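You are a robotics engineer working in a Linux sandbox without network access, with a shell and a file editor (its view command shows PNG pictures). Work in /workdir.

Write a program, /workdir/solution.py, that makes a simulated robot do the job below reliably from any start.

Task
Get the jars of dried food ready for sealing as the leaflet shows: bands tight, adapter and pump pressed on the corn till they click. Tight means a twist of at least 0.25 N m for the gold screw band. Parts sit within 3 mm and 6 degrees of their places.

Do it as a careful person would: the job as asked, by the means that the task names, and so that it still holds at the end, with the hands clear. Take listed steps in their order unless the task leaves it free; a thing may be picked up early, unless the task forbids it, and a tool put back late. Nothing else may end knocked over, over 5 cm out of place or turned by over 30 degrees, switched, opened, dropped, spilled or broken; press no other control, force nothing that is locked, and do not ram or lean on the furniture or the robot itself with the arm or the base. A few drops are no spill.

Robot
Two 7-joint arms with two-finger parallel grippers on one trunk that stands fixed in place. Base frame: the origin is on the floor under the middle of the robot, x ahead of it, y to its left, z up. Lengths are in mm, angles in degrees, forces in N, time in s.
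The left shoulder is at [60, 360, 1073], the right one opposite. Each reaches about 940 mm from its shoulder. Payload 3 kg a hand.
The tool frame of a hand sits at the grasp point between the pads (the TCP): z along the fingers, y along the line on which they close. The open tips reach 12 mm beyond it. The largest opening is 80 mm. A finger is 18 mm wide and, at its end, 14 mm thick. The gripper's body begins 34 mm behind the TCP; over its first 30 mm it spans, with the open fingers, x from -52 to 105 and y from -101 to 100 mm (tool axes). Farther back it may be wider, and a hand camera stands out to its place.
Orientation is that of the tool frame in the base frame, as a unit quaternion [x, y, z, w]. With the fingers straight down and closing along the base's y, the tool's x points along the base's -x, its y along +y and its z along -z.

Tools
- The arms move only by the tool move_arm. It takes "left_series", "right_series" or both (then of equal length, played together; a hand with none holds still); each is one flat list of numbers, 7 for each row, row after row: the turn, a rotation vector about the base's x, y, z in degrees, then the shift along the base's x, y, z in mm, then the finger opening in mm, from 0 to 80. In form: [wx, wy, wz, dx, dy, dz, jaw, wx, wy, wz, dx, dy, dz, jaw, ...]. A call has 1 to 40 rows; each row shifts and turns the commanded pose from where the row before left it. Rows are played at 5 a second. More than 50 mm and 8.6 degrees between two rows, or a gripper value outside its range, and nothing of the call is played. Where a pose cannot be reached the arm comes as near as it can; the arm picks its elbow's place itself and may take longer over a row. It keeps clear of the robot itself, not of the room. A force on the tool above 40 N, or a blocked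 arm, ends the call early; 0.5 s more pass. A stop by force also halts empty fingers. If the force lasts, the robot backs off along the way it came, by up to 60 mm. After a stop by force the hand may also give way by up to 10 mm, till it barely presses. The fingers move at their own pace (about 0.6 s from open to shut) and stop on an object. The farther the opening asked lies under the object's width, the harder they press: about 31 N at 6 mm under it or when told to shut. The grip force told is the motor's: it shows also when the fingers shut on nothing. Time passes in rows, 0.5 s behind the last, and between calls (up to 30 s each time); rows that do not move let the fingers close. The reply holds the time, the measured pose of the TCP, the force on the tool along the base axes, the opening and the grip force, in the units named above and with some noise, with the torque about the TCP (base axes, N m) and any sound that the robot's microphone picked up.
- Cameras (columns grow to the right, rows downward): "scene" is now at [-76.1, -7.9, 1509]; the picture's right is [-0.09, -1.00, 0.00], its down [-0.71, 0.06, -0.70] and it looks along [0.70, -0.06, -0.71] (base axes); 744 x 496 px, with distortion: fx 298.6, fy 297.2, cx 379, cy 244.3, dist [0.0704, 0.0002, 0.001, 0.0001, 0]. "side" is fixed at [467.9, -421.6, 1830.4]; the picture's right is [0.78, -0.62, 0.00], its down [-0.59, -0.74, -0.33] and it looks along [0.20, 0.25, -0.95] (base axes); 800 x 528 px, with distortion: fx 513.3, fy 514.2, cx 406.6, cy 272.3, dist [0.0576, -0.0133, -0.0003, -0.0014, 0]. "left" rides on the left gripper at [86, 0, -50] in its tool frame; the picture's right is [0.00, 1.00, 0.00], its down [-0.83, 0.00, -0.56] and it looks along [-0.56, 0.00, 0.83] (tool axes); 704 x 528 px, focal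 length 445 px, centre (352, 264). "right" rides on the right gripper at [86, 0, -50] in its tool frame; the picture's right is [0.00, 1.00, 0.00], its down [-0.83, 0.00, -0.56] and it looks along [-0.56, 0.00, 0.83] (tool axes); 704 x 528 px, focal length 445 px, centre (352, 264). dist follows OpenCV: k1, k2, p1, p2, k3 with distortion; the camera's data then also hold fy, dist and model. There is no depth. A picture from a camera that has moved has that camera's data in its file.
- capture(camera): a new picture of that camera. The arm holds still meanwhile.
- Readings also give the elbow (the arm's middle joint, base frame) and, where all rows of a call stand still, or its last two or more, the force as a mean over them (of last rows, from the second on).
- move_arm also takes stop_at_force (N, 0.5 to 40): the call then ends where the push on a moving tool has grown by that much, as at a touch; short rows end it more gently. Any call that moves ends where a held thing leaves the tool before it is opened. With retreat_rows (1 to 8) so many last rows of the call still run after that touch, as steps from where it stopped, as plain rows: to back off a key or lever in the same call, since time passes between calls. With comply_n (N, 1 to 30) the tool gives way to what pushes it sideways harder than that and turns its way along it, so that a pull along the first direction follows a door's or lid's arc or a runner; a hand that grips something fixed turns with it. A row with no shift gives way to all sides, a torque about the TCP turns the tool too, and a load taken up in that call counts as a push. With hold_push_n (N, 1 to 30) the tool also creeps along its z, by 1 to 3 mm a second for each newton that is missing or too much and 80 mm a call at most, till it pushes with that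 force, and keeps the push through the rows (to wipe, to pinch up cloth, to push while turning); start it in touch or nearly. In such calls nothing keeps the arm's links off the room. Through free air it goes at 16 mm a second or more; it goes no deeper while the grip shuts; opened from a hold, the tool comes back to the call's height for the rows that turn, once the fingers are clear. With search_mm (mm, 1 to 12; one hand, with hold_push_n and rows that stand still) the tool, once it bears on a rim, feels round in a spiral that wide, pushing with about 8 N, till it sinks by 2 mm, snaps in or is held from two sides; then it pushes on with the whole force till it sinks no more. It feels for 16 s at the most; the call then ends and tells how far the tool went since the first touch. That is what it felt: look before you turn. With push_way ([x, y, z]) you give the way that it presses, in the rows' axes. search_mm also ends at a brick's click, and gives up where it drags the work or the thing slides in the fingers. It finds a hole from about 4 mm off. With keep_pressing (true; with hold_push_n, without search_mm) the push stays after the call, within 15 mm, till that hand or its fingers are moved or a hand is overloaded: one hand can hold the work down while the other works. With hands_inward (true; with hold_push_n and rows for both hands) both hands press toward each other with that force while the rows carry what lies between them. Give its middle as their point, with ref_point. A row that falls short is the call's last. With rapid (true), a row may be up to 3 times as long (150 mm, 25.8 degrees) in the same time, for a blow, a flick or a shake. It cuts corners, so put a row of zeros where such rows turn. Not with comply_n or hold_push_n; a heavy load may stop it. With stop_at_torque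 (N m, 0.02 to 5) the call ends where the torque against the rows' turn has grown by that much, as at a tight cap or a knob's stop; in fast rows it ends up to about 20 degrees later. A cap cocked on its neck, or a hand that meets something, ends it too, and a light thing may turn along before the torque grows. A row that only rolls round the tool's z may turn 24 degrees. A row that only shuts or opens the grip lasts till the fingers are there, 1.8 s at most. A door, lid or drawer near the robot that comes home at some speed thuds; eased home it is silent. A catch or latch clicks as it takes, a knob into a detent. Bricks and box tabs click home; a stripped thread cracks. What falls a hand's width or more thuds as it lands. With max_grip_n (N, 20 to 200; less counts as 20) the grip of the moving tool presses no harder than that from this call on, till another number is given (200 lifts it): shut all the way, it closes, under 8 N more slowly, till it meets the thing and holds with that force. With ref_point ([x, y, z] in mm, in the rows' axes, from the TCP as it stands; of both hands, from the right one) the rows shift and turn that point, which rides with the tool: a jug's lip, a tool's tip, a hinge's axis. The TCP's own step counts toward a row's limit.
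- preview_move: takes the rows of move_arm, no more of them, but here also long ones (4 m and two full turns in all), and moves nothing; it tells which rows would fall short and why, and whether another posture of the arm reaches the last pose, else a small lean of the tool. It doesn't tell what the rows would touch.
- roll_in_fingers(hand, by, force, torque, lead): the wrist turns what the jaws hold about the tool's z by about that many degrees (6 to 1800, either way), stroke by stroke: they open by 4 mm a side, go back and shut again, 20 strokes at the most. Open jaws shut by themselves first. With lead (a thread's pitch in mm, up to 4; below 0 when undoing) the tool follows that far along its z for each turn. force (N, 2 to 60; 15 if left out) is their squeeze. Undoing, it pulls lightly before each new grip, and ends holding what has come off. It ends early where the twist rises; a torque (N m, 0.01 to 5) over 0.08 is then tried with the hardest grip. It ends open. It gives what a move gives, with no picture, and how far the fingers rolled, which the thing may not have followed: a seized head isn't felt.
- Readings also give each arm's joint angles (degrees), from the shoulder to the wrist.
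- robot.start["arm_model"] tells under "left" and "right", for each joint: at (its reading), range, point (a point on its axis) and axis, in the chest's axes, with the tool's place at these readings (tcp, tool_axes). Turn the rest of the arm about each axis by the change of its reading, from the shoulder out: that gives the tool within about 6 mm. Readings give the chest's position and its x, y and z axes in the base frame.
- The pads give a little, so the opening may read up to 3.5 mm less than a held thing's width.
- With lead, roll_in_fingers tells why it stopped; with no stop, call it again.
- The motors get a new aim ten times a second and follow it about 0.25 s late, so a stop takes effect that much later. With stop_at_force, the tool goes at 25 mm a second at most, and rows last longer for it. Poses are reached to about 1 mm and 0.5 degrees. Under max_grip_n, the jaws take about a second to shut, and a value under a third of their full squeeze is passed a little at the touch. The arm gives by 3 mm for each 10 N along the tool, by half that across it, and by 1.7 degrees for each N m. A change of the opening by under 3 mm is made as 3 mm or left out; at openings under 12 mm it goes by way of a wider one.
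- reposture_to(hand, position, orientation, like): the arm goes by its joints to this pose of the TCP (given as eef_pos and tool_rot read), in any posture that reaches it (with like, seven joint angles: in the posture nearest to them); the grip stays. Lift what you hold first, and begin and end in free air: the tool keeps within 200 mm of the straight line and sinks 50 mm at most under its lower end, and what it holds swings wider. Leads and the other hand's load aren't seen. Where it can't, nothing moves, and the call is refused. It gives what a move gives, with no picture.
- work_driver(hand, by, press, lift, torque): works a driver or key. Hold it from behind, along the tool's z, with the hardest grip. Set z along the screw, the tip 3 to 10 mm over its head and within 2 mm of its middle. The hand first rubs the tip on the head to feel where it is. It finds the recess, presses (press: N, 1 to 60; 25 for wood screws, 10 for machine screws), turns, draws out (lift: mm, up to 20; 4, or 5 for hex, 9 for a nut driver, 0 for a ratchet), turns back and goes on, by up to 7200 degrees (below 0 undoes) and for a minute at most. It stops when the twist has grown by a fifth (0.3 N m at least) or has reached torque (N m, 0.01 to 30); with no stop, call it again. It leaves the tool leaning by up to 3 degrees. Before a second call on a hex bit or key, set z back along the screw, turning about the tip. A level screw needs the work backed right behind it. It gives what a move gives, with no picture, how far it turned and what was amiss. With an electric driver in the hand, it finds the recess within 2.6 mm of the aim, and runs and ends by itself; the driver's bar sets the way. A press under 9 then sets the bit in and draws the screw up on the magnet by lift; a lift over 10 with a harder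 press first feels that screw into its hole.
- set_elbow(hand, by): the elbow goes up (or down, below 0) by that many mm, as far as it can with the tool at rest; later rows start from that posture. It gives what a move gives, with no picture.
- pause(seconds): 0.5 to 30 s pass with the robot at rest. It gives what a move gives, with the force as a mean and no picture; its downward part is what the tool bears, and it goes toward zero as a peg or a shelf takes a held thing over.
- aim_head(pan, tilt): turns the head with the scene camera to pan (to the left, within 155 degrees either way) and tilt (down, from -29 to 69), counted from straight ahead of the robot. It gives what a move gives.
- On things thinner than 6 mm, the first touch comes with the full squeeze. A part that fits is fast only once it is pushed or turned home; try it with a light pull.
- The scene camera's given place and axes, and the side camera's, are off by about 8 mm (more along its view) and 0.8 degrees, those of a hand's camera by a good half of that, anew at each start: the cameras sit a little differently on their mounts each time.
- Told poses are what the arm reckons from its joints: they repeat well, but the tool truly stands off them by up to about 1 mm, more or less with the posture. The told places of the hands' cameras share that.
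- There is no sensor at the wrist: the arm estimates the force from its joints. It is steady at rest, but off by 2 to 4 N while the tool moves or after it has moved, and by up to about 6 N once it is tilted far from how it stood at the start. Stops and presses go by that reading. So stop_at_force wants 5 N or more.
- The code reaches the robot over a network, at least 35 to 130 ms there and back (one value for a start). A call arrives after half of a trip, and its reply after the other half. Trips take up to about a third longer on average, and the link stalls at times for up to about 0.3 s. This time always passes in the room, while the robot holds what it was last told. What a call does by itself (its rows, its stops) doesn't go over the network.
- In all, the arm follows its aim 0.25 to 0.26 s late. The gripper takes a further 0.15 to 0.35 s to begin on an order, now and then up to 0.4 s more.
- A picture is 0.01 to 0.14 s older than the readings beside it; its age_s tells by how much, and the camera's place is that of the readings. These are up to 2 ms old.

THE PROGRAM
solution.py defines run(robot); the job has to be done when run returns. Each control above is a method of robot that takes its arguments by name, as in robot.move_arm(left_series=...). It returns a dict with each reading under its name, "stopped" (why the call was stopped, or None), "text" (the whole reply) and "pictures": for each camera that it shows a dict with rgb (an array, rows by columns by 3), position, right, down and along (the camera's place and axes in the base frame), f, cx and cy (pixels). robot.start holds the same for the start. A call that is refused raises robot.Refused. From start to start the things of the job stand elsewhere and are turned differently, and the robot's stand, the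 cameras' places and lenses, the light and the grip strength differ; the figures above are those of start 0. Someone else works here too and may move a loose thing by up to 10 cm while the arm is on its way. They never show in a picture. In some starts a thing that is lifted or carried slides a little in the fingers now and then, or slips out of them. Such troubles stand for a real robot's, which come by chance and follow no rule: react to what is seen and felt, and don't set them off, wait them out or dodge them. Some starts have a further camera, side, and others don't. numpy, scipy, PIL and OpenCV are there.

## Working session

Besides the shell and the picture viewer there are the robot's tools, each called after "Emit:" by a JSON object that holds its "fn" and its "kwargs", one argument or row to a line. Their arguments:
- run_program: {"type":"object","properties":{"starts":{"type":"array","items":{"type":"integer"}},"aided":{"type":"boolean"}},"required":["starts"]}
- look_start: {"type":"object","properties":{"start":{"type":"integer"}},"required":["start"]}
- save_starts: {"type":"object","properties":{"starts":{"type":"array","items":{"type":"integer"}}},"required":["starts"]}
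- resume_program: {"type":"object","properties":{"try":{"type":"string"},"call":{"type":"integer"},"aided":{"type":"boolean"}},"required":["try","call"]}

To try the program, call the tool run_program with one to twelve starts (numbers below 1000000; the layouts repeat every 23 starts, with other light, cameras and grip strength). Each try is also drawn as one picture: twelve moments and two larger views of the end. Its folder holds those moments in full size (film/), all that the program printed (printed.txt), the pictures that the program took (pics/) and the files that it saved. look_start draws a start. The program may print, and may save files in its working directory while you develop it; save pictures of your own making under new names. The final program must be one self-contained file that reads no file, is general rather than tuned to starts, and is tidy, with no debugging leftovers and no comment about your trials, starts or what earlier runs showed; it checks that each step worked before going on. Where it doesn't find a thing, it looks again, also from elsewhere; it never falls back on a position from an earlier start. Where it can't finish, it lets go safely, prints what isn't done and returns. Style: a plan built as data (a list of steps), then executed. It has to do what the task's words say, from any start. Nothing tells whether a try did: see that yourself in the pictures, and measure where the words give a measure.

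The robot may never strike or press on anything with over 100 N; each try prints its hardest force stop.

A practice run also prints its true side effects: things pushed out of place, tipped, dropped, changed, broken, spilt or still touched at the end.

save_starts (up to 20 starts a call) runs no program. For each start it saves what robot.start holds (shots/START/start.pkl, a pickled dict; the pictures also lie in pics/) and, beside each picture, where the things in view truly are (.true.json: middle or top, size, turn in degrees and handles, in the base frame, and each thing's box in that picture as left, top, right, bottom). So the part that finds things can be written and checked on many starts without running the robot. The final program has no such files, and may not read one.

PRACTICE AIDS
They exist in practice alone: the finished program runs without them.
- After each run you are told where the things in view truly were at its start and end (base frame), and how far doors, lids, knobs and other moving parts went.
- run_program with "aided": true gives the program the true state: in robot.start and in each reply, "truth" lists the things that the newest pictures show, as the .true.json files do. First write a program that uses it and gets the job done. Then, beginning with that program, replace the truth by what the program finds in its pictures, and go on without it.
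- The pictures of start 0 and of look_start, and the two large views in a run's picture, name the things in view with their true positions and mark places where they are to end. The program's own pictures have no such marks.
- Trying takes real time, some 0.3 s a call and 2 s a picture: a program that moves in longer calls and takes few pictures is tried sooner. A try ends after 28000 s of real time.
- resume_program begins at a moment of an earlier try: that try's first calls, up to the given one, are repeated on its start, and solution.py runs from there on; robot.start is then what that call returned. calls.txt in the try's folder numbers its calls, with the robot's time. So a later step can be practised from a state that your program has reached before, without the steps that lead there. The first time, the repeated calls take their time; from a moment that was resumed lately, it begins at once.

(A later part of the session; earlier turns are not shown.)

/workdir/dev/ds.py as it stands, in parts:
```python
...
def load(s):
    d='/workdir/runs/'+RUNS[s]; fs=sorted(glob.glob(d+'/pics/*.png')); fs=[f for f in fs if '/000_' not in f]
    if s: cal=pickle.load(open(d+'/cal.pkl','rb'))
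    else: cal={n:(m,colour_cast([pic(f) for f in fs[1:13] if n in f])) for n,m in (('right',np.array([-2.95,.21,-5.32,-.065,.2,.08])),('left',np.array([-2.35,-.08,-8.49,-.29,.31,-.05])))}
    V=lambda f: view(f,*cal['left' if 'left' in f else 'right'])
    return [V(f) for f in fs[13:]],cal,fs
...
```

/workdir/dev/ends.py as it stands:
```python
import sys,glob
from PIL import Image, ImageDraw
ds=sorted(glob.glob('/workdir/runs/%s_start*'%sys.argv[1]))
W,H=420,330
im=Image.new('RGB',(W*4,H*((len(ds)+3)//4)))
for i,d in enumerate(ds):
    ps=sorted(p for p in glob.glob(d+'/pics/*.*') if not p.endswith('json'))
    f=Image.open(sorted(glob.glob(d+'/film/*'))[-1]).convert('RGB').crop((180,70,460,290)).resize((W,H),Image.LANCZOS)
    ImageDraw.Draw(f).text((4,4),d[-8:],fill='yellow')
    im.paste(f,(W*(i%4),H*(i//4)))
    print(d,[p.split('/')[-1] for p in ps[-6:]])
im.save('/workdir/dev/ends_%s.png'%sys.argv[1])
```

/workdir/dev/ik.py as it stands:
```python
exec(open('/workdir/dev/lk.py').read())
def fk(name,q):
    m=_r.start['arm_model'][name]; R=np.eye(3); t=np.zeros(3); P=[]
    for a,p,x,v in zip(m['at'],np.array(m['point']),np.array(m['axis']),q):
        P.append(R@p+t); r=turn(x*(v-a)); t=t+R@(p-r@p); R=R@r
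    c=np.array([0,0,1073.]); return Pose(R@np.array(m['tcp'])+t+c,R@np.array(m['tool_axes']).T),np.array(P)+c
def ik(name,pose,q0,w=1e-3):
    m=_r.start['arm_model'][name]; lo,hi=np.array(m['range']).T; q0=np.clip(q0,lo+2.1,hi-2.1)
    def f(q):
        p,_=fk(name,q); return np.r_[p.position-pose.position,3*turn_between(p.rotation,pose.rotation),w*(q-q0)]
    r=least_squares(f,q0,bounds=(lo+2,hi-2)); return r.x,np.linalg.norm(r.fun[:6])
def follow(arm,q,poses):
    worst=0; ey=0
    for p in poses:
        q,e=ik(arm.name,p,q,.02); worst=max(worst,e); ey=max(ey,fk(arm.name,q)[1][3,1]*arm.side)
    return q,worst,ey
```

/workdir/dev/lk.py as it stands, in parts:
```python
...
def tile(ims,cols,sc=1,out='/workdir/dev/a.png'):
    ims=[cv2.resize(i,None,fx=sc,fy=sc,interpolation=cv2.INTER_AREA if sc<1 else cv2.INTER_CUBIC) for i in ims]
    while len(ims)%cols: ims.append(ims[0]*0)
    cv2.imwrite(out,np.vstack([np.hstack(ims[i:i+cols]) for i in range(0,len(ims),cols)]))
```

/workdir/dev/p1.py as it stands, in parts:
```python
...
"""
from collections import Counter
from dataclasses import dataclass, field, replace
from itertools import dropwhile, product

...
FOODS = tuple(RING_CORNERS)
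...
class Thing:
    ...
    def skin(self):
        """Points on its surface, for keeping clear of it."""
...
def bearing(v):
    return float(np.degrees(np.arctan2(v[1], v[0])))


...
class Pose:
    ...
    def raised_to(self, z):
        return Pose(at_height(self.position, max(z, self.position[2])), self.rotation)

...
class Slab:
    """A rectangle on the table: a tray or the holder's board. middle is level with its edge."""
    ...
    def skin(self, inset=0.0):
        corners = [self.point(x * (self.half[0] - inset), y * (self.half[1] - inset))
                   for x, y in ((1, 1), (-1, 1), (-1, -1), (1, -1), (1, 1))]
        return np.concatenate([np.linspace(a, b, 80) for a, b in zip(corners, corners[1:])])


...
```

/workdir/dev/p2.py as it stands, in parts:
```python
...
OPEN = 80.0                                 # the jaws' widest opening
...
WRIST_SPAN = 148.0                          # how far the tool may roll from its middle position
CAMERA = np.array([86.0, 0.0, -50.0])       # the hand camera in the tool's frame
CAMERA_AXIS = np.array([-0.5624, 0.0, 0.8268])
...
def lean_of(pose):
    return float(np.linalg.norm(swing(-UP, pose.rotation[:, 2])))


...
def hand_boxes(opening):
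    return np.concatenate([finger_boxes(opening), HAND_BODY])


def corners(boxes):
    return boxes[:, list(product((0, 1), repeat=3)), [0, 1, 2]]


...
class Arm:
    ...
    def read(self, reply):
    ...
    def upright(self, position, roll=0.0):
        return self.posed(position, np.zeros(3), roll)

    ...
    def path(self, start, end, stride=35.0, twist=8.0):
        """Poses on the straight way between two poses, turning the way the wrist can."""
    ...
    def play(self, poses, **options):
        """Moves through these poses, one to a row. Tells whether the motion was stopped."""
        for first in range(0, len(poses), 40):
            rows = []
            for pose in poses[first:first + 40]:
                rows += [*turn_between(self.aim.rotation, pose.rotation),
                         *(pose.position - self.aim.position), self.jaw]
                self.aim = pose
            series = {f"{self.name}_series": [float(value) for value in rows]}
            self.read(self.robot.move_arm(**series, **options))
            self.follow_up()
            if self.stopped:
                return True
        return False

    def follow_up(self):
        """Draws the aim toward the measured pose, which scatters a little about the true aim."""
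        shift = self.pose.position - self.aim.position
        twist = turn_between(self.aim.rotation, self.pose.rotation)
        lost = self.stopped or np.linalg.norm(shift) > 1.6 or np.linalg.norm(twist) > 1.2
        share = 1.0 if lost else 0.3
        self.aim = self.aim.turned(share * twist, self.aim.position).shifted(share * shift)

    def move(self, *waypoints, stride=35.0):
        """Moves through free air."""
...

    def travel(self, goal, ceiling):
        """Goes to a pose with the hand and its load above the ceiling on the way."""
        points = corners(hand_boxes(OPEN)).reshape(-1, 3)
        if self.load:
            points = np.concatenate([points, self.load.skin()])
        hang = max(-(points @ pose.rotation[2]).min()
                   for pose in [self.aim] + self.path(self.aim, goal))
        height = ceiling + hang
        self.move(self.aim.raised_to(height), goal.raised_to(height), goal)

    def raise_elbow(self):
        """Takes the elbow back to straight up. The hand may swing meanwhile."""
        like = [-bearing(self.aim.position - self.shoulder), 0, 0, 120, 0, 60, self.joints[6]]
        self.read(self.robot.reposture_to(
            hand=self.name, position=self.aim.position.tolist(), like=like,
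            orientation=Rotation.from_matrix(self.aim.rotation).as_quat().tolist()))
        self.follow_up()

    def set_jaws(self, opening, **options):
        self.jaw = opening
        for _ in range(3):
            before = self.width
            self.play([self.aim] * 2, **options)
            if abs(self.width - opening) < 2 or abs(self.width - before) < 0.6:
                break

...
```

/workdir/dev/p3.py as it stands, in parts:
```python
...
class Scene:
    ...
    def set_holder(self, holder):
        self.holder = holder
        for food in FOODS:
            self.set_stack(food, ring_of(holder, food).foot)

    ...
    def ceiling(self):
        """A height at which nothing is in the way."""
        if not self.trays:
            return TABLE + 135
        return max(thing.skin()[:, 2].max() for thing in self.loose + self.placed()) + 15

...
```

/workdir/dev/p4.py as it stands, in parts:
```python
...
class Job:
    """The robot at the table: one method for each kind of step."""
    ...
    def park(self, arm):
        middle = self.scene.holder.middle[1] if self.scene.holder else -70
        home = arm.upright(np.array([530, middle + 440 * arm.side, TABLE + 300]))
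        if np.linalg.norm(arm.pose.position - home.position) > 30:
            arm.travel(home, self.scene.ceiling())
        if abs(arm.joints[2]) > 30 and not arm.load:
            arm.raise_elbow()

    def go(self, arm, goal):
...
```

View /workdir/runs/052_start118/film.png

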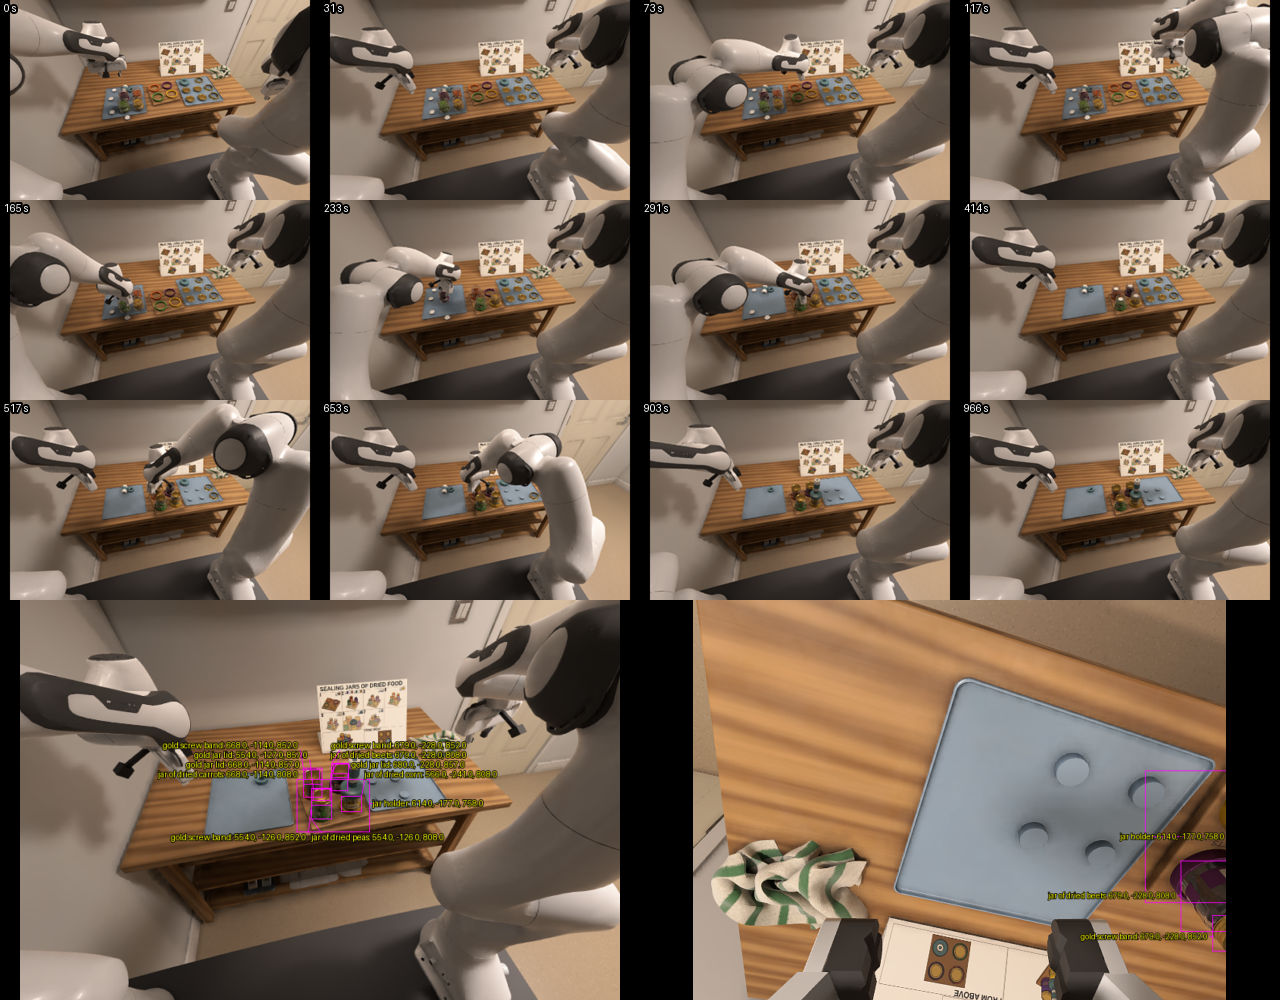

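```bash
cd /workdir; cp solution.py dev/final_051.py; python dev/ends.py 052 >/dev/null; sed -n 340,382p runs/052_start118/calls.txt | tr '\n' ';' | sed 's/move_arm/m/g;s/capture/c/g'; echo; cat > solution.py <<'E'
def run(robot):
    s=robot.start
    for k in ('clock','left_eef_pos','left_tool_rot','left_joint angles','left_elbow','right_eef_pos','right_joint angles'): print(k,s[k])
    print(s['text'][:300])
E
cat dev/lk.py; grep -h " repo" runs/04[3-9]*/log.txt runs/050*/log.txt | head -40
```

```text
340 689.3 s m;341 693.0 s m;342 694.9 s m;343 695.9 s m;344 704.5 s m;345 705.5 s m;346 706.7 s m;347 708.1 s m;348 708.2 s c;349 712.8 s m;350 716.4 s m;351 718.3 s m;352 719.3 s m;353 723.1 s m;354 724.7 s m;355 726.5 s m;356 727.9 s m;357 729.3 s m;358 730.3 s m;359 731.7 s m;360 732.7 s m;361 735.5 s m;362 735.6 s c;363 739.3 s m;364 740.6 s m;365 741.6 s m;366 745.0 s m;367 745.1 s c;368 747.0 s m;369 748.2 s m;370 750.4 s m;371 751.8 s m;372 753.2 s m;373 754.6 s m;374 754.7 s c;375 766.0 s m;376 767.1 s reposture_to;377 770.8 s m;378 770.8 s c;379 774.3 s m;380 778.9 s m;381 779.0 s c;382 784.2 s m;
"""replays the looks of a run offline"""
import json,glob,sys,time,os
exec(''.join(open(f'/workdir/dev/p{i}.py').read() for i in (1,2,3,4)))
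np.set_printoptions(precision=1,suppress=True,linewidth=170)
_t=open('/workdir/dev/tail.py').read(); exec(_t[_t.index('KIND='):_t.index('class Spy')]); exec(_t[_t.index('def T2'):_t.index('def hook')])
class O: pass
SPY=O()
def pic(f):
    d=json.load(open(f[:-4]+'.json')); d={k:(np.array(v) if isinstance(v,list) else v) for k,v in d.items()}; d['rgb']=cv2.imread(f)[:,:,::-1].copy(); return d
def looks(run): return {d['n']:d for d in map(json.loads,open(f'/workdir/runs/{run}/looks.jsonl'))}
import pickle; _r=O(); _r.start=pickle.load(open('/workdir/shots/0/start.pkl','rb')); _r.start['pictures']={k:{'rgb':np.full((9,9,3),99,np.uint8)} for k in ('left','right')}
def look(run,n):
    d=looks(run)[n]; job=Job(_r); restore(job,d['state']); a=getattr(job,d['arm']); a.pose=a.aim=Pose(*map(np.array,d['pose'])); a.width=d['width']
    fs=sorted(glob.glob(f'/workdir/runs/{run}/pics/*t.png'),key=lambda f:int(os.path.basename(f).split('_')[0])); ns=list(looks(run)); p=pic(fs[ns.index(n)-len(ns)]); _r.capture=lambda camera:{'pictures':{camera:p}}
    SPY.truth=d['truth']; return job,a,a.look()
def true(kind,near):
    c=min((np.array(q['centre']) for q in SPY.truth if KIND.get(q['name'],'pump' if 'pump' in q['name'] else '')==kind),key=lambda c:np.linalg.norm(c-near))
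    return Thing(kind,c-SHAPES[kind].height/2*UP)
def draw(v,things=(),im=None,col=(255,0,255)):
    im=v.rgb[:,:,::-1].copy() if im is None else im
    for t in things:
        for p in v.project(outline(v,t)[0] if isinstance(t,Thing) else t.skin()): cv2.circle(im,(int(round(p[0])),int(round(p[1]))),1,col,-1)
    return im
def tile(ims,cols,sc=1,out='/workdir/dev/a.png'):
    ims=[cv2.resize(i,None,fx=sc,fy=sc,interpolation=cv2.INTER_AREA if sc<1 else cv2.INTER_CUBIC) for i in ims]
    while len(ims)%cols: ims.append(ims[0]*0)
    cv2.imwrite(out,np.vstack([np.hstack(ims[i:i+cols]) for i in range(0,len(ims),cols)]))
 #431 852s l repo0 [ 529.7  369.1 1041.1] F [ 0  2 -2] Tz -0.08 w 80.0 j3 0 ey 360 
 #429 949s l repo0 [ 530.1  354.6 1040. ] F [0 1 1] Tz 0.03 w 79.7 j3 0 ey 360 
 #571 1388s l repo0 [ 530.5  354.5 1040.1] F [0 0 2] Tz 0.01 w 49.8 j3 0 ey 359 
 #388 773s l repo0 [ 530.3  420.9 1040.4] F [0 0 1] Tz -0.16 w 80.0 j3 -7 ey 371 
 #39 96s l repo0 [ 529.8  411.6 1039.9] F [ 2  1 -1] Tz 0.07 w 80.0 j3 -1 ey 364 
 #295 574s l repo0 [ 530.2  414.4 1040.1] F [1 1 1] Tz 0.14 w 39.1 j3 0 ey 362 
 #347 708s r repo0 [ 530.  -466.2 1040.1] F [3 0 0] Tz 0.00 w 80.0 j3 -12 ey -377 
 #39 95s l repo0 [ 530.3  411.5 1039.7] F [1 0 0] Tz 0.01 w 80.0 j3 0 ey 362 
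 #119 270s l repo0 [ 530.2  376.  1039.9] F [0 0 0] Tz -0.11 w 39.2 j3 0 ey 361 
 #62 160s l repo0 [ 529.8  368.7 1039.8] F [-1  2 -1] Tz 0.03 w 79.6 j3 0 ey 360 
 #367 735s r repo0 [ 529.3 -594.  1040.1] F [-1  1  0] Tz -0.10 w 52.1 j3 -31 ey -397 
 #373 749s r repo0 [ 529.2 -594.  1039.7] F [-1  0  0] Tz -0.10 w 52.1 j3 -31 ey -397 
 #384 771s r repo0 [ 529.6 -593.7 1039.6] F [1 0 0] Tz -0.11 w 52.1 j3 -31 ey -398 
 #38 98s l repo0 [ 529.7  375.1 1039.6] F [1 0 0] Tz -0.15 w 80.0 j3 0 ey 361 
 #436 831s l repo0 [ 529.5  375.2 1039.6] F [2 0 0] Tz 0.14 w 50.3 j3 0 ey 359 
 #381 746s r repo0 [ 529.9 -603.8 1039.7] F [0 1 0] Tz -0.28 w 51.6 j3 -31 ey -398 
 #387 756s r repo0 [ 530.  -603.7 1039.7] F [0 2 0] Tz -0.23 w 51.6 j3 -31 ey -398 
 #392 769s r repo0 [ 530.  -603.7 1039.7] F [-1  1  0] Tz -0.09 w 51.6 j3 -31 ey -398 
 #398 784s r repo0 [ 529.8 -603.6 1039.5] F [0 0 0] Tz -0.19 w 51.6 j3 -31 ey -398 
 #411 809s r repo0 [ 529.8 -603.8 1039.6] F [ 1  2 -1] Tz -0.17 w 51.6 j3 -31 ey -398 
 #497 1119s l repo0 [ 530.3  422.6 1040.2] F [0 0 2] Tz 0.03 w 79.8 j3 0 ey 364 
 #625 1524s l repo0 [ 530.   420.4 1039.7] F [2 0 1] Tz 0.04 w 80.1 j3 0 ey 363 
 #704 1783s r repo0 [ 530.2 -458.6 1040. ] F [ 0  1 -1] Tz 0.19 w 52.2 j3 -10 ey -375 
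 #39 100s l repo0 [ 530.2  425.9 1039.9] F [ 0  1 -1] Tz 0.00 w 80.2 j3 -1 ey 364 
 #170 354s l repo0 [ 530.   418.5 1039.5] F [ 0  1 -1] Tz 0.12 w 50.2 j3 0 ey 363 
 #238 559s r repo0 [ 530.2 -460.9 1040. ] F [ 0  1 -2] Tz 0.21 w 63.8 j3 -9 ey -375 
 #255 616s l repo0 [ 530.2  419.1 1039.8] F [-1  1 -1] Tz 0.05 w 50.2 j3 0 ey 362 
 #340 908s r repo0 [ 530.3 -460.8 1040.4] F [ 1 -1 -2] Tz 0.20 w 63.8 j3 -10 ey -375 
 #398 791s l repo0 [ 529.9  297.5 1039.6] F [ 0 -1 -1] Tz 0.00 w 50.4 j3 0 ey 357 
 #366 777s l repo0 [ 530.1  289.5 1039.9] F [1 0 1] Tz -0.14 w 79.7 j3 0 ey 356 
 #378 810s r repo0 [ 530.1 -590.4 1040.3] F [ 3 -2  2] Tz 0.04 w 79.9 j3 -9 ey -393 
 #435 979s l repo0 [ 530.3  289.6 1040.2] F [ 0  0 -1] Tz -0.05 w 79.7 j3 0 ey 356 
 #39 99s l repo0 [ 530.5  426.6 1040.4] F [0 1 0] Tz 0.06 w 80.2 j3 -1 ey 364 
 #39 100s l repo0 [ 530.4  475.  1039.7] F [0 0 1] Tz 0.13 w 80.1 j3 0 ey 367 
 #82 199s l repo0 [ 530.3  324.5 1040. ] F [1 0 0] Tz 0.02 w 39.4 j3 0 ey 359 
 #39 99s l repo0 [ 530.6  425.5 1039.7] F [ 0  0 -1] Tz -0.04 w 80.2 j3 0 ey 364 
 #38 101s l repo0 [ 530.2  371.2 1040.3] F [-1  1  1] Tz 0.17 w 80.0 j3 0 ey 360 
 #480 1083s l repo0 [ 529.9  343.2 1040. ] F [ 0 -1  1] Tz -0.03 w 15.1 j3 0 ey 358 
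 #38 98s l repo0 [ 530.1  369.9 1040.3] F [0 0 0] Tz -0.07 w 80.1 j3 0 ey 361 
```

View /workdir/dev/ends_052.png

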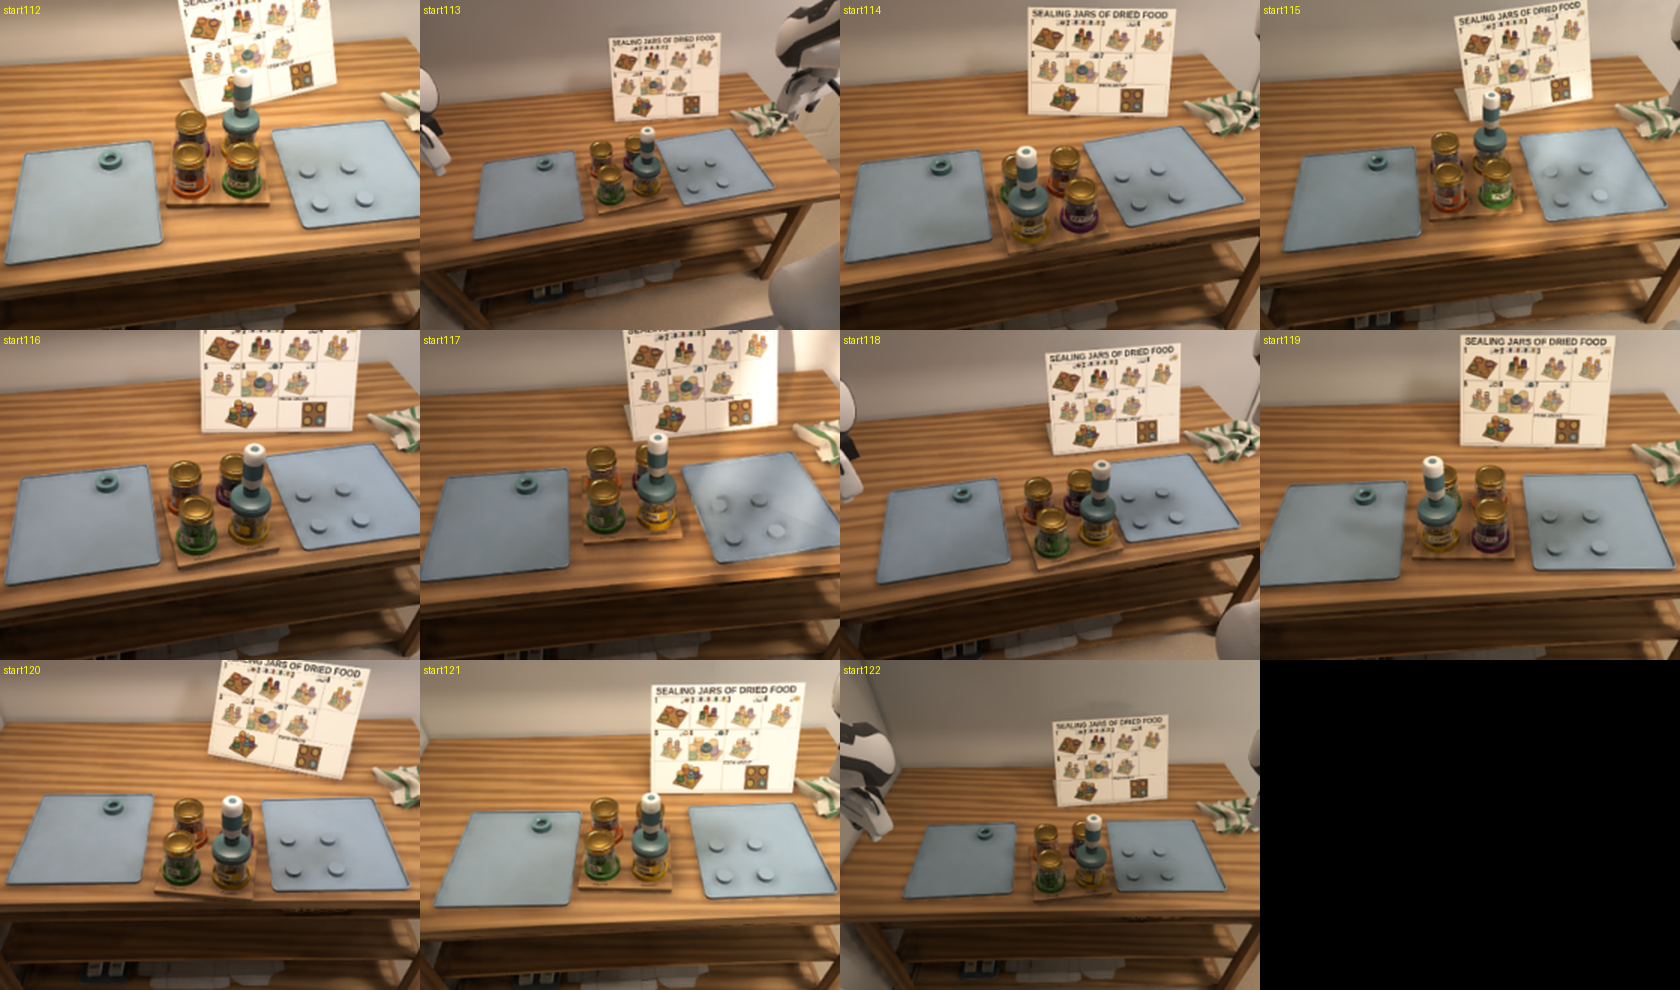

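Emit:
{"fn": "resume_program", "kwargs": {
  "try": "052_start118",
  "call": 392,
  "aided": true
}}

```text
start 118: the program ran to its end; ended at 801 s after 0 calls; force stops 0; side effects: none; picture: runs/053_start118/film.png
truly, at the start (base frame, mm): jar holder middle [709.0, -174.0, 758.0], turned -84.0 degrees; jar of dried corn middle [591.0, 35.0, 793.0], turned -90.0 degrees; oxygen absorber middle [510.0, 120.0, 748.0], turned -62.0 degrees; gold jar lid middle [592.0, -371.0, 758.0], turned -92.0 degrees; jar of dried peas middle [591.0, 135.0, 793.0], turned -90.0 degrees; oxygen absorber middle [579.0, 224.0, 752.0], turned -93.0 degrees; gold jar lid middle [589.0, -471.0, 758.0], turned -92.0 degrees; jar of dried carrots middle [695.0, 35.0, 793.0], turned -90.0 degrees; oxygen absorber middle [720.0, 240.0, 752.0], turned -90.0 degrees; gold jar lid middle [696.0, -374.0, 758.0], turned -92.0 degrees; jar of dried beets middle [695.0, 135.0, 793.0], turned -90.0 degrees; oxygen absorber middle [820.0, 221.0, 752.0], turned 60.0 degrees; gold jar lid middle [693.0, -474.0, 758.0], turned -92.0 degrees; gold screw band middle [587.0, -571.0, 753.0], turned -92.0 degrees; gold screw band middle [690.0, -574.0, 753.0], turned -92.0 degrees; gold screw band middle [804.0, -533.0, 753.0], turned -167.0 degrees
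truly, at the end (base frame, mm): jar holder middle [614.0, -177.0, 758.0], turned -84.0 degrees; jar of dried corn middle [566.0, -241.0, 808.0], turned 80.0 degrees; oxygen absorber middle [679.0, -229.0, 835.0], turned 50.0 degrees; gold jar lid middle [680.0, -228.0, 857.0], turned -121.0 degrees; jar of dried peas middle [554.0, -126.0, 808.0], turned -152.0 degrees; oxygen absorber middle [565.0, -242.0, 835.0], turned 151.0 degrees; gold jar lid middle [566.0, -240.0, 857.0], turned -76.0 degrees; jar of dried carrots middle [668.0, -114.0, 808.0], turned 145.0 degrees; oxygen absorber middle [553.0, -127.0, 835.0], turned -152.0 degrees; gold jar lid middle [668.0, -114.0, 857.0], turned 145.0 degrees; jar of dried beets middle [679.0, -228.0, 808.0], turned 82.0 degrees; oxygen absorber middle [668.0, -114.0, 835.0], turned -25.0 degrees; gold jar lid middle [554.0, -127.0, 857.0], turned -108.0 degrees; gold screw band middle [679.0, -228.0, 852.0], turned -34.0 degrees; gold screw band middle [668.0, -114.0, 852.0], turned -73.0 degrees; gold screw band middle [554.0, -126.0, 852.0], turned -47.0 degrees
clock 800.8
left_eef_pos [767.4, 194.3, 1040.8]
left_tool_rot [0.842, 0.533, 0.076, -0.046]
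left_joint angles [-3.9, 36.0, 27.4, 75.5, -27.1, 72.2, -88.1]
left_elbow [307.0, 339.0, 1285.9]
right_eef_pos [529.7, -616.6, 1039.9]
right_joint angles [4.1, -0.2, -32.7, 123.5, 0.1, 56.8, -45.1]
clock: 800.8
left_eef_pos: [767.4, 194.3, 1040.8]
left_tool_rot: [0.842, 0.533, 0.076, -0.046]
left_contact_force: [-0.5, 1.1, 1.1]
left_wrist_torque: [-0.25, -0.02, -0.11]
left_gripper_width: 50.5
left_gripper_force: 0.1
left_joint angles: [-3.9, 36.0, 27.4, 75.5, -27.1, 72.2, -88.1]
left_elbow: [3
```

Emit:
{"fn": "resume_program", "kwargs": {
  "try": "052_start118",
  "call": 429,
  "aided": true
}}

```text
start 118: the program ran to its end; ended at 897 s after 0 calls; force stops 0; side effects: none; picture: runs/054_start118/film.png
truly, at the start (base frame, mm): jar holder middle [709.0, -174.0, 758.0], turned -84.0 degrees; jar of dried corn middle [591.0, 35.0, 793.0], turned -90.0 degrees; oxygen absorber middle [510.0, 120.0, 748.0], turned -62.0 degrees; gold jar lid middle [592.0, -371.0, 758.0], turned -92.0 degrees; jar of dried peas middle [591.0, 135.0, 793.0], turned -90.0 degrees; oxygen absorber middle [579.0, 224.0, 752.0], turned -93.0 degrees; gold jar lid middle [589.0, -471.0, 758.0], turned -92.0 degrees; jar of dried carrots middle [695.0, 35.0, 793.0], turned -90.0 degrees; oxygen absorber middle [720.0, 240.0, 752.0], turned -90.0 degrees; gold jar lid middle [696.0, -374.0, 758.0], turned -92.0 degrees; jar of dried beets middle [695.0, 135.0, 793.0], turned -90.0 degrees; oxygen absorber middle [820.0, 221.0, 752.0], turned 60.0 degrees; gold jar lid middle [693.0, -474.0, 758.0], turned -92.0 degrees; gold screw band middle [587.0, -571.0, 753.0], turned -92.0 degrees; gold screw band middle [690.0, -574.0, 753.0], turned -92.0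 degrees; gold screw band middle [804.0, -533.0, 753.0], turned -167.0 degrees
truly, at the end (base frame, mm): jar holder middle [614.0, -177.0, 758.0], turned -84.0 degrees; jar of dried corn middle [566.0, -241.0, 808.0], turned 80.0 degrees; gold jar lid middle [680.0, -228.0, 857.0], turned -121.0 degrees; jar of dried peas middle [554.0, -126.0, 808.0], turned -152.0 degrees; jar of dried carrots middle [668.0, -114.0, 808.0], turned 145.0 degrees; gold jar lid middle [668.0, -114.0, 857.0], turned 145.0 degrees; jar of dried beets middle [679.0, -228.0, 808.0], turned 82.0 degrees; gold jar lid middle [554.0, -127.0, 857.0], turned -108.0 degrees; gold screw band middle [679.0, -228.0, 852.0], turned -34.0 degrees; gold screw band middle [668.0, -114.0, 852.0], turned -73.0 degrees; gold screw band middle [554.0, -126.0, 852.0], turned -47.0 degrees; teal jar adapter middle [566.0, -241.0, 866.0], turned -83.0 degrees; cordless vacuum pump middle [566.0, -241.0, 931.0], turned -132.0 degrees; jar lid tray middle [693.0, -474.0, 748.0], turned -92.0 degrees; filled jar tray middle [695.0, 135.0, 745.0], turned -90.0 degrees; pump cradle middle [799.0, 85.0, 753.0], turned -90.0 degrees
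clock 897.3
left_eef_pos [566.8, -184.5, 1004.6]
left_tool_rot [0.634, 0.63, -0.318, 0.318]
left_joint angles [-9.4, 49.3, 63.1, 105.6, 7.7, 13.9, -67.8]
left_elbow [332.0, 330.9, 1251.1]
right_eef_pos [529.6, -616.0, 1039.1]
right_joint angles [-10.0, -0.1, -18.6, 123.6, -0.1, 56.8, -45.1]
taken
```

```bash
cd /workdir; cp dev/final_051.py solution.py
```

```text
(no output)
```

```bash
cd /workdir
python - <<'E'
import re,glob
rows=[]
for f in sorted(glob.glob('/workdir/runs/0[345]*/log.txt')):
    prev=None; step=''
    for l in open(f):
        if l.startswith('=='): step=l[3:30].strip()
        m=re.match(r' #(\d+) \d+s l (\w+).*?(\[.*?\]) F.* j3 (-?\d+) ey (-?\d+)',l)
        if m:
            cur=(int(m[5]),int(m[4]),m[3])
            if prev and cur[0]>prev[0]+15: rows.append((cur,prev,f.split('/')[-2],m[1],step))
            prev=cur
rows.sort(reverse=True)
for r in rows[:22]: print(*r)
print('not park:')
for r in [r for r in rows if not re.match(r'\[ ?5(29|30)',r[0][2])][:12]: print(*r)
E
python - <<'E'
exec(open('/workdir/dev/ik.py').read())
print(_r.start['arm_model']['left']['range'])
job=Job(_r); a=job.left
q=np.array([-9.4,49.3,63.1,105.6,7.7,13.9,-67.8]); p,P=fk('left',q); print(p.position,P[3])
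home=a.upright(np.array([530,263,1040.]))
for pose in a.path(p,p.raised_to(1090))+a.path(p.raised_to(1090),home.raised_to(1090)):
    q,e=ik('left',pose,q,.02); print(pose.position,q,round(e,1),fk('left',q)[1][3])
E
```

```text
(518, 55, '[817.2 301.5 874.3]') (270, 16, '[733.2  43.  931.6]') 048_start30 167 lay an absorber on the beet
(511, 53, '[819.1 298.2 868.6]') (267, 14, '[733.7  42.1 932.3]') 050_start30 167 lay an absorber on the beet
(489, 47, '[805.  312.7 885.7]') (332, 26, '[ 529.6  418.2 1040. ]') 048_start30 242 lay an absorber on the beet
(479, 42, '[784.7 339.2 908.4]') (334, 26, '[ 530.3  419.2 1039.4]') 048_start30 341 lay an absorber on the beet
(461, -59, '[ 529.8  420.5 1041. ]') (219, -53, '[ 725.8  182.5 1040.7]') 043_start4 387 press the pump into the ada
(457, 36, '[806.7 313.5 884.5]') (347, 15, '[ 530.8  418.9 1038.8]') 048_start30 216 lay an absorber on the beet
(456, 27, '[796.2 346.  909. ]') (347, 14, '[ 530.   420.  1040.3]') 048_start30 316 lay an absorber on the beet
(454, 123, '[ 530.1  371.3 1039.9]') (383, 64, '[647.3 -84.3 999.2]') 042_start19 539 take the hands clear (call
(452, -55, '[ 530.   369.3 1041. ]') (209, -50, '[ 719.5  131.2 1040.9]') 043_start17 430 press the pump into the ada
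(439, -51, '[ 529.5  354.8 1040.3]') (212, -46, '[ 717.5  117.3 1039.8]') 043_start18 428 press the pump into the ada
(436, 21, '[701.2 366.8 825.1]') (233, 27, '[ 752.4 -104.2  930.4]') 044_start19 132 lay an absorber on the beet
(434, 48, '[ 750.5  354.5 1041. ]') (389, 40, '[ 643.6  281.6 1039.4]') 048_start30 252 lay an absorber on the beet
(433, 47, '[ 748.6  352.4 1041.2]') (388, 40, '[ 642.8  280.8 1041. ]') 033_start8 414 press the pump into the ada
(432, 24, '[820.6 303.8 874.3]') (356, 6, '[ 530.1  420.  1039. ]') 048_start30 192 lay an absorber on the beet
(431, -49, '[ 530.7  355.5 1039.8]') (197, -34, '[603.9 143.5 834.9]') 043_start18 570 press the pump into the ada
(426, 44, '[ 749.3  355.2 1040.2]') (385, 38, '[ 642.4  282.  1039.3]') 036_start4 472 press the pump into the ada
(426, 31, '[587.  323.  828.1]') (265, 29, '[623.  -53.4 932.5]') 048_start43 196 lay an absorber on the beet
(424, 23, '[716.7 356.9 829.8]') (329, 27, '[ 530.3  375.1 1041.5]') 041_start12 182 lay an absorber on the beet
(424, 22, '[795.5 326.8 897.7]') (356, 5, '[ 530.1  420.  1040.1]') 048_start30 292 lay an absorber on the beet
(421, 22, '[715.3 356.7 829.4]') (330, 26, '[ 529.8  373.5 1040.9]') 042_start12 174 lay an absorber on the beet
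(421, 19, '[648.9 390.1 830.6]') (280, 25, '[738.2  34.6 931.4]') 033_start4 154 lay an absorber on the corn
(421, -44, '[ 529.7  419.6 1039.9]') (247, -26, '[569.  188.5 841.1]') 033_start4 75 stand the corn in the holde
not park:
(518, 55, '[817.2 301.5 874.3]') (270, 16, '[733.2  43.  931.6]') 048_start30 167 lay an absorber on the beet
(511, 53, '[819.1 298.2 868.6]') (267, 14, '[733.7  42.1 932.3]') 050_start30 167 lay an absorber on the beet
(489, 47, '[805.  312.7 885.7]') (332, 26, '[ 529.6  418.2 1040. ]') 048_start30 242 lay an absorber on the beet
(479, 42, '[784.7 339.2 908.4]') (334, 26, '[ 530.3  419.2 1039.4]') 048_start30 341 lay an absorber on the beet
(457, 36, '[806.7 313.5 884.5]') (347, 15, '[ 530.8  418.9 1038.8]') 048_start30 216 lay an absorber on the beet
(456, 27, '[796.2 346.  909. ]') (347, 14, '[ 530.   420.  1040.3]') 048_start30 316 lay an absorber on the beet
(436, 21, '[701.2 366.8 825.1]') (233, 27, '[ 752.4 -104.2  930.4]') 044_start19 132 lay an absorber on the beet
(434, 48, '[ 750.5  354.5 1041. ]') (389, 40, '[ 643.6  281.6 1039.4]') 048_start30 252 lay an absorber on the beet
(433, 47, '[ 748.6  352.4 1041.2]') (388, 40, '[ 642.8  280.8 1041. ]') 033_start8 414 press the pump into the ada
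(432, 24, '[820.6 303.8 874.3]') (356, 6, '[ 530.1  420.  1039. ]') 048_start30 192 lay an absorber on the beet
(426, 44, '[ 749.3  355.2 1040.2]') (385, 38, '[ 642.4  282.  1039.3]') 036_start4 472 press the pump into the ada
(426, 31, '[587.  323.  828.1]') (265, 29, '[623.  -53.4 932.5]') 048_start43 196 lay an absorber on the beet
[[-164.0, 164.0], [-99.0, 99.0], [-164.0, 164.0], [6.0, 174.0], [-164.0, 164.0], [-33.0, 179.0], [-209.0, 119.0]]
[ 566.7 -184.8 1004.2] [ 332.4  330.5 1250.8]
[ 566.7 -184.8 1032.8] [-10.4  46.6  64.5 105.1   8.4  16.2 -66.2] 0.0 [ 323.2  332.6 1264.5]
[ 566.7 -184.8 1061.4] [-11.4  44.   65.8 104.3   9.   18.7 -64.6] 0.0 [ 313.8  334.3 1277. ]
[ 566.7 -184.8 1090. ] [-12.3  41.6  67.  103.1   9.6  21.3 -63. ] 0.0 [ 304.6  335.4 1288.1]
[ 563.9 -150.4 1090. ] [-17.6  36.6  68.4 107.3  10.5  24.7 -61.3] 0.0 [ 286.   351.1 1308.6]
[ 561.  -115.9 1090. ] [-23.2  31.8  70.3 110.8  11.6  28.4 -60. ] 0.0 [ 265.2  363.4 1327.1]
[ 558.2  -81.5 1090. ] [-29.2  26.9  72.7 113.8  12.8  32.4 -59.1] 0.0 [ 242.5  371.8 1343.6]
[ 555.4  -47.  1090. ] [-35.9  22.   75.7 116.4  14.3  36.5 -58.7] 0.0 [ 218.2  375.7 1358.4]
[ 552.6  -12.6 1090. ] [-43.7  16.9  79.9 118.5  16.2  40.9 -58.7] 0.0 [ 192.6  374.4 1371.2]
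[ 549.8   21.9 1090. ] [-54.7  12.2  87.3 120.4  17.4  45.1 -58.7] 0.0 [ 168.2  370.1 1381. ]
[ 546.9   56.3 1090. ] [-49.9  -5.3  75.1 120.7  34.1  54.5 -69.2] 0.0 [ 115.9  302.5 1389.7]
[ 544.1   90.8 1090. ] [-49.  -11.2  70.1 122.   35.2  59.1 -69.8] 0.0 [  96.3  283.4 1388.5]
[ 541.3  125.2 1090. ] [-49.1 -15.5  66.6 123.4  34.2  62.3 -69.3] 0.0 [  82.8  270.5 1386.3]
[ 538.5  159.7 1090. ] [-49.9 -18.9  64.1 124.7  32.3  64.7 -68.4] 0.0 [  72.9  260.  1383.7]
[ 535.6  194.1 1090. ] [-51.2 -21.8  62.2 126.   30.   66.3 -67.2] 0.0 [  65.7  250.6 1380.7]
[ 532.8  228.6 1090. ] [-52.8 -24.4  60.8 127.3  27.5  67.3 -65.9] 0.0 [  60.8  241.7 1377.5]
[ 530.  263. 1090.] [-54.9 -26.7  59.9 128.5  24.8  67.6 -64.5] 0.0 [  58.   233.1 1374. ]
```

```bash
cd /workdir/dev; cat ed.py; python - <<'E'
def sub(f,a,b):
    s=open(f).read(); assert s.count(a)==1,(f,a,s.count(a)); open(f,'w').write(s.replace(a,b))
s=open('p2.py').read()
old=s[s.index('    def travel(self, goal, ceiling):'):s.index('    def set_jaws(')]
sub('p2.py',old,'''    def hang(self, goal):
        """How far the hand and its load reach below the TCP on the way to a pose."""
        points = corners(hand_boxes(OPEN)).reshape(-1, 3)
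        if self.load:
            points = np.concatenate([points, self.load.skin()])
        return max(-(points @ pose.rotation[2]).min()
                   for pose in [self.aim] + self.path(self.aim, goal))

    def travel(self, goal, ceiling):
        """Goes to a pose with the hand and its load above the ceiling on the way."""
        height = ceiling + self.hang(goal)
        self.move(self.aim.raised_to(height), goal.raised_to(height), goal)

    def needs_unrolling(self):
        """With the upper arm rolled, the elbow swings far out as the hand is drawn straight back.
        An open jar is carried straight all the same, for it has to stay level."""
        return abs(self.joints[2]) > 30 and not (self.load and self.load.kind in FOODS)

    def unroll(self, goal, ceiling):
        """Goes to an upright pose by the joints, to end with the elbow straight up."""
        over = goal.raised_to(ceiling + self.hang(goal) + SAG)
        self.play(self.path(self.aim, self.aim.raised_to(ceiling + self.hang(goal) + SAG)))
        inward = -self.side * bearing(goal.position - self.shoulder)
        with suppress(self.robot.Refused):
            self.read(self.robot.reposture_to(
                hand=self.name, position=over.position.tolist(),
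                orientation=Rotation.from_matrix(over.rotation).as_quat().tolist(),
                like=[inward, 0, 0, 120, 0, 60, -45]))
            self.aim = over
            self.follow_up()
        self.travel(goal, ceiling)

''')
sub('p2.py','''        over = goal.raised_to(ceiling + self.hang(goal) + SAG)
        self.play(self.path(self.aim, self.aim.raised_to(ceiling + self.hang(goal) + SAG)))
        inward = -self.side * bearing(goal.position - self.shoulder)
''','''        height = ceiling + self.hang(goal) + SAG
        self.play(self.path(self.aim, self.aim.raised_to(height)))
        over, inward = goal.raised_to(height), -self.side * bearing(goal.position - self.shoulder)
''')
sub('p2.py','CAMERA = np.array([86.0','SAG = 50.0                                  # how far the hand may sink when it goes by the joints\nCAMERA = np.array([86.0')
sub('p1.py','from collections import Counter\n','from collections import Counter\nfrom contextlib import suppress\n')
sub('p4.py','''        if np.linalg.norm(arm.pose.position - home.position) > 30:
            arm.travel(home, self.scene.ceiling())
        if abs(arm.joints[2]) > 30 and not arm.load:
            arm.raise_elbow()
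''','''        if np.linalg.norm(arm.pose.position - home.position) > 30 and not arm.needs_unrolling():
            arm.travel(home, self.scene.ceiling())
        if arm.needs_unrolling():
            arm.unroll(home, self.scene.ceiling())
''')
E
cat p1.py p2.py p3.py p4.py > ../solution.py; cat >> ../solution.py <<'E'

def run(robot):
    class Spy:
        start=dict(robot.start,pictures={k:{'rgb':np.full((9,9,3),99,np.uint8)} for k in ('left','right')}); Refused=robot.Refused
        def __getattr__(s,n):
            def f(**k):
                try: o=getattr(robot,n)(**k)
                except robot.Refused as e: print('REFUSED',e); raise
                h=k.get('hand') or ('left' if 'left_series' in k else 'right')
                print(n,h,o['clock'],o[h+'_eef_pos'],o[h+'_joint angles'],o[h+'_elbow'],o['stopped']); return o
            return f
    job=Job(Spy()); job.scene.set_holder(Slab(np.array([614,-177,759.]),6)); job.scene.ceiling=lambda:996
    job.left.jaw=50
    job.park(job.left)
    job.right.joints[2]=40; job.park(job.right)
E
python - <<'E'
exec(open('/workdir/dev/ik.py').read())
a=np.array([-12.3,41.6,67.,103.1,9.6,21.3,-63.]); b=np.array([11.7,-9,0,131,0,58,-45])
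for t in np.linspace(0,1,6):
    p,P=fk('left',a+t*(b-a)); print(p.position,P[3],round(lean_of(p)))
E
```

```text
def sub(f,a,b,count=1):
    f='/workdir/dev/'+f; p=open(f).read(); assert a in p,(f,a[:60]); open(f,'w').write(p.replace(a,b) if count==0 else p.replace(a,b,count))
def between(f,a,z,b):
    """replaces from a up to (not including) z"""
    f='/workdir/dev/'+f; p=open(f).read(); i=p.index(a); j=p.index(z,i+1) if z else len(p); open(f,'w').write(p[:i]+b+p[j:])
[ 567.7 -184.3 1090. ] [ 304.7  335.6 1288. ] 53
[ 562.2 -125.9 1016.8] [ 273.7  321.1 1317. ] 36
[571.2 -37.  985.5] [ 236.1  314.9 1344.4] 21
[578.1  65.2 992.5] [ 192.4  317.9 1368.6] 10
[ 569.3  167.7 1022.9] [ 143.5  330.6 1387.4] 3
[ 539.3  260.8 1057.5] [  91.4  353.5 1398.1] 0
```

Emit:
{"fn": "resume_program", "kwargs": {
  "try": "052_start118",
  "call": 429,
  "aided": true
}}

```text
start 118: the program ran to its end; ended at 907 s after 6 calls; force stops 0; side effects: none; picture: runs/055_start118/film.png
truly, at the start (base frame, mm): jar holder middle [709.0, -174.0, 758.0], turned -84.0 degrees; jar of dried corn middle [591.0, 35.0, 793.0], turned -90.0 degrees; oxygen absorber middle [510.0, 120.0, 748.0], turned -62.0 degrees; gold jar lid middle [592.0, -371.0, 758.0], turned -92.0 degrees; jar of dried peas middle [591.0, 135.0, 793.0], turned -90.0 degrees; oxygen absorber middle [579.0, 224.0, 752.0], turned -93.0 degrees; gold jar lid middle [589.0, -471.0, 758.0], turned -92.0 degrees; jar of dried carrots middle [695.0, 35.0, 793.0], turned -90.0 degrees; oxygen absorber middle [720.0, 240.0, 752.0], turned -90.0 degrees; gold jar lid middle [696.0, -374.0, 758.0], turned -92.0 degrees; jar of dried beets middle [695.0, 135.0, 793.0], turned -90.0 degrees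; oxygen absorber middle [820.0, 221.0, 752.0], turned 60.0 degrees; gold jar lid middle [693.0, -474.0, 758.0], turned -92.0 degrees; gold screw band middle [587.0, -571.0, 753.0], turned -92.0 degrees; gold screw band middle [690.0, -574.0, 753.0], turned -92.0 degrees; gold screw band middle [804.0, -533.0, 753.0], turned -167.0 degrees
truly, at the end (base frame, mm): jar holder middle [614.0, -177.0, 758.0], turned -84.0 degrees; jar of dried corn middle [566.0, -241.0, 808.0], turned 80.0 degrees; gold jar lid middle [680.0, -228.0, 857.0], turned -121.0 degrees; jar of dried peas middle [554.0, -126.0, 808.0], turned -152.0 degrees; jar of dried carrots middle [668.0, -114.0, 808.0], turned 145.0 degrees; gold jar lid middle [668.0, -114.0, 857.0], turned 145.0 degrees; jar of dried beets middle [679.0, -228.0, 808.0], turned 82.0 degrees; gold jar lid middle [554.0, -127.0, 857.0], turned -108.0 degrees; gold screw band middle [679.0, -228.0, 852.0], turned -34.0 degrees; gold screw band middle [668.0, -114.0, 852.0], turned -73.0 degrees; gold screw band middle [554.0, -126.0, 852.0], turned -47.0 degrees; teal jar adapter middle [566.0, -241.0, 866.0], turned -83.0 degrees; cordless vacuum pump middle [566.0, -241.0, 931.0], turned -132.0 degrees; filled jar tray middle [695.0, 135.0, 745.0], turned -90.0 degrees; jar lid tray middle [693.0, -474.0, 748.0], turned -92.0 degrees; pump cradle middle [799.0, 85.0, 753.0], turned -90.0 degrees
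move_arm left 898.7 [566.8, -184.4, 1112.0] [-13.0, 39.9, 68.0, 102.0, 9.7, 23.5, -61.5] [298.0, 336.0, 1295.8] None
reposture_to left 901.6 [529.6, 263.1, 1110.8] [10.8, -13.4, 0.8, 127.6, 0.2, 65.7, -45.3] [66.0, 358.2, 1400.0] None
move_arm left 903.2 [529.4, 263.1, 1040.2] [10.8, -9.6, 0.9, 134.5, 0.1, 55.0, -45.3] [88.0, 352.9, 1397.9] None
move_arm right 904.5 [529.8, -616.4, 1057.9] [-10.0, -1.3, -18.5, 122.0, -0.5, 59.5, -44.8] [125.2, -397.7, 1391.0] None
reposture_to right 905.8 [530.0, -617.0, 1058.2] [-10.0, -1.2, -18.5, 121.8, -0.5, 59.6, -44.8] [126.4, -398.1, 1390.9] None
move_arm right 907.0 [530.1, -616.7, 1040.2] [-10.1, -0.3, -18.5, 123.7, -0.1, 56.4, -44.6] [130.9, -398.9, 1389.0] None
```

```bash
cd /workdir; cp dev/final_051.py solution.py; python - <<'E'
import json,glob
ps=sorted(glob.glob('/workdir/runs/052_start122/pics/*t.json'))
for p in ps:
    n=int(p.split('/')[-1][:3])
    if 340<n<480:
        j=json.load(open(p)); print(p.split('/')[-1][:5], [round(x) for x in j['position']], end=' | ')
E
```

```text
343_r [566, -34, 918] | 346_r [565, -34, 983] | 356_r [572, 102, 971] | 371_r [596, -484, 875] | 376_r [786, 2, 984] | 379_r [802, -12, 917] | 382_r [803, -12, 982] | 392_r [690, 119, 972] | 394_r [719, -78, 1134] | 397_l [722, 107, 1103] | 399_l [568, 292, 1105] | 401_l [766, 430, 1105] | 406_l [627, 334, 1114] | 409_r [733, -146, 1108] | 411_r [567, -322, 1108] | 413_r [758, -473, 1107] | 415_r [627, -376, 1117] | 417_r [706, -46, 982] | 427_r [690, 118, 971] | 429_r [719, -80, 1134] | 432_l [723, 105, 1103] | 434_l [567, 293, 1104] | 436_l [766, 430, 1104] | 439_l [626, 335, 1113] | 442_r [732, -146, 1105] | 444_r [567, -323, 1107] | 446_r [758, -473, 1107] | 448_r [627, -376, 1115] | 450_r [655, -12, 978] | 460_r [690, 119, 970] | 474_r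 [791, -336, 860] | 
```

```bash
cd /workdir/dev; python - <<'E'
from ed import *
sub('p4.py','''        if np.linalg.norm(arm.pose.position - home.position) > 30 and not arm.needs_unrolling():
            arm.travel(home, self.scene.ceiling())
''','''        if np.linalg.norm(arm.pose.position - home.position) < 30:
            return
        if not arm.needs_unrolling():
            arm.travel(home, self.scene.ceiling())
''')
E
python - <<'E'
exec(open('/workdir/dev/lk.py').read())
tile([cv2.imread(f'/workdir/runs/052_start122/pics/{n}_right.png')[20:420,110:600] for n in (356,382,392,417,427,460)],3,1)
E
```

```text
(no output)
```

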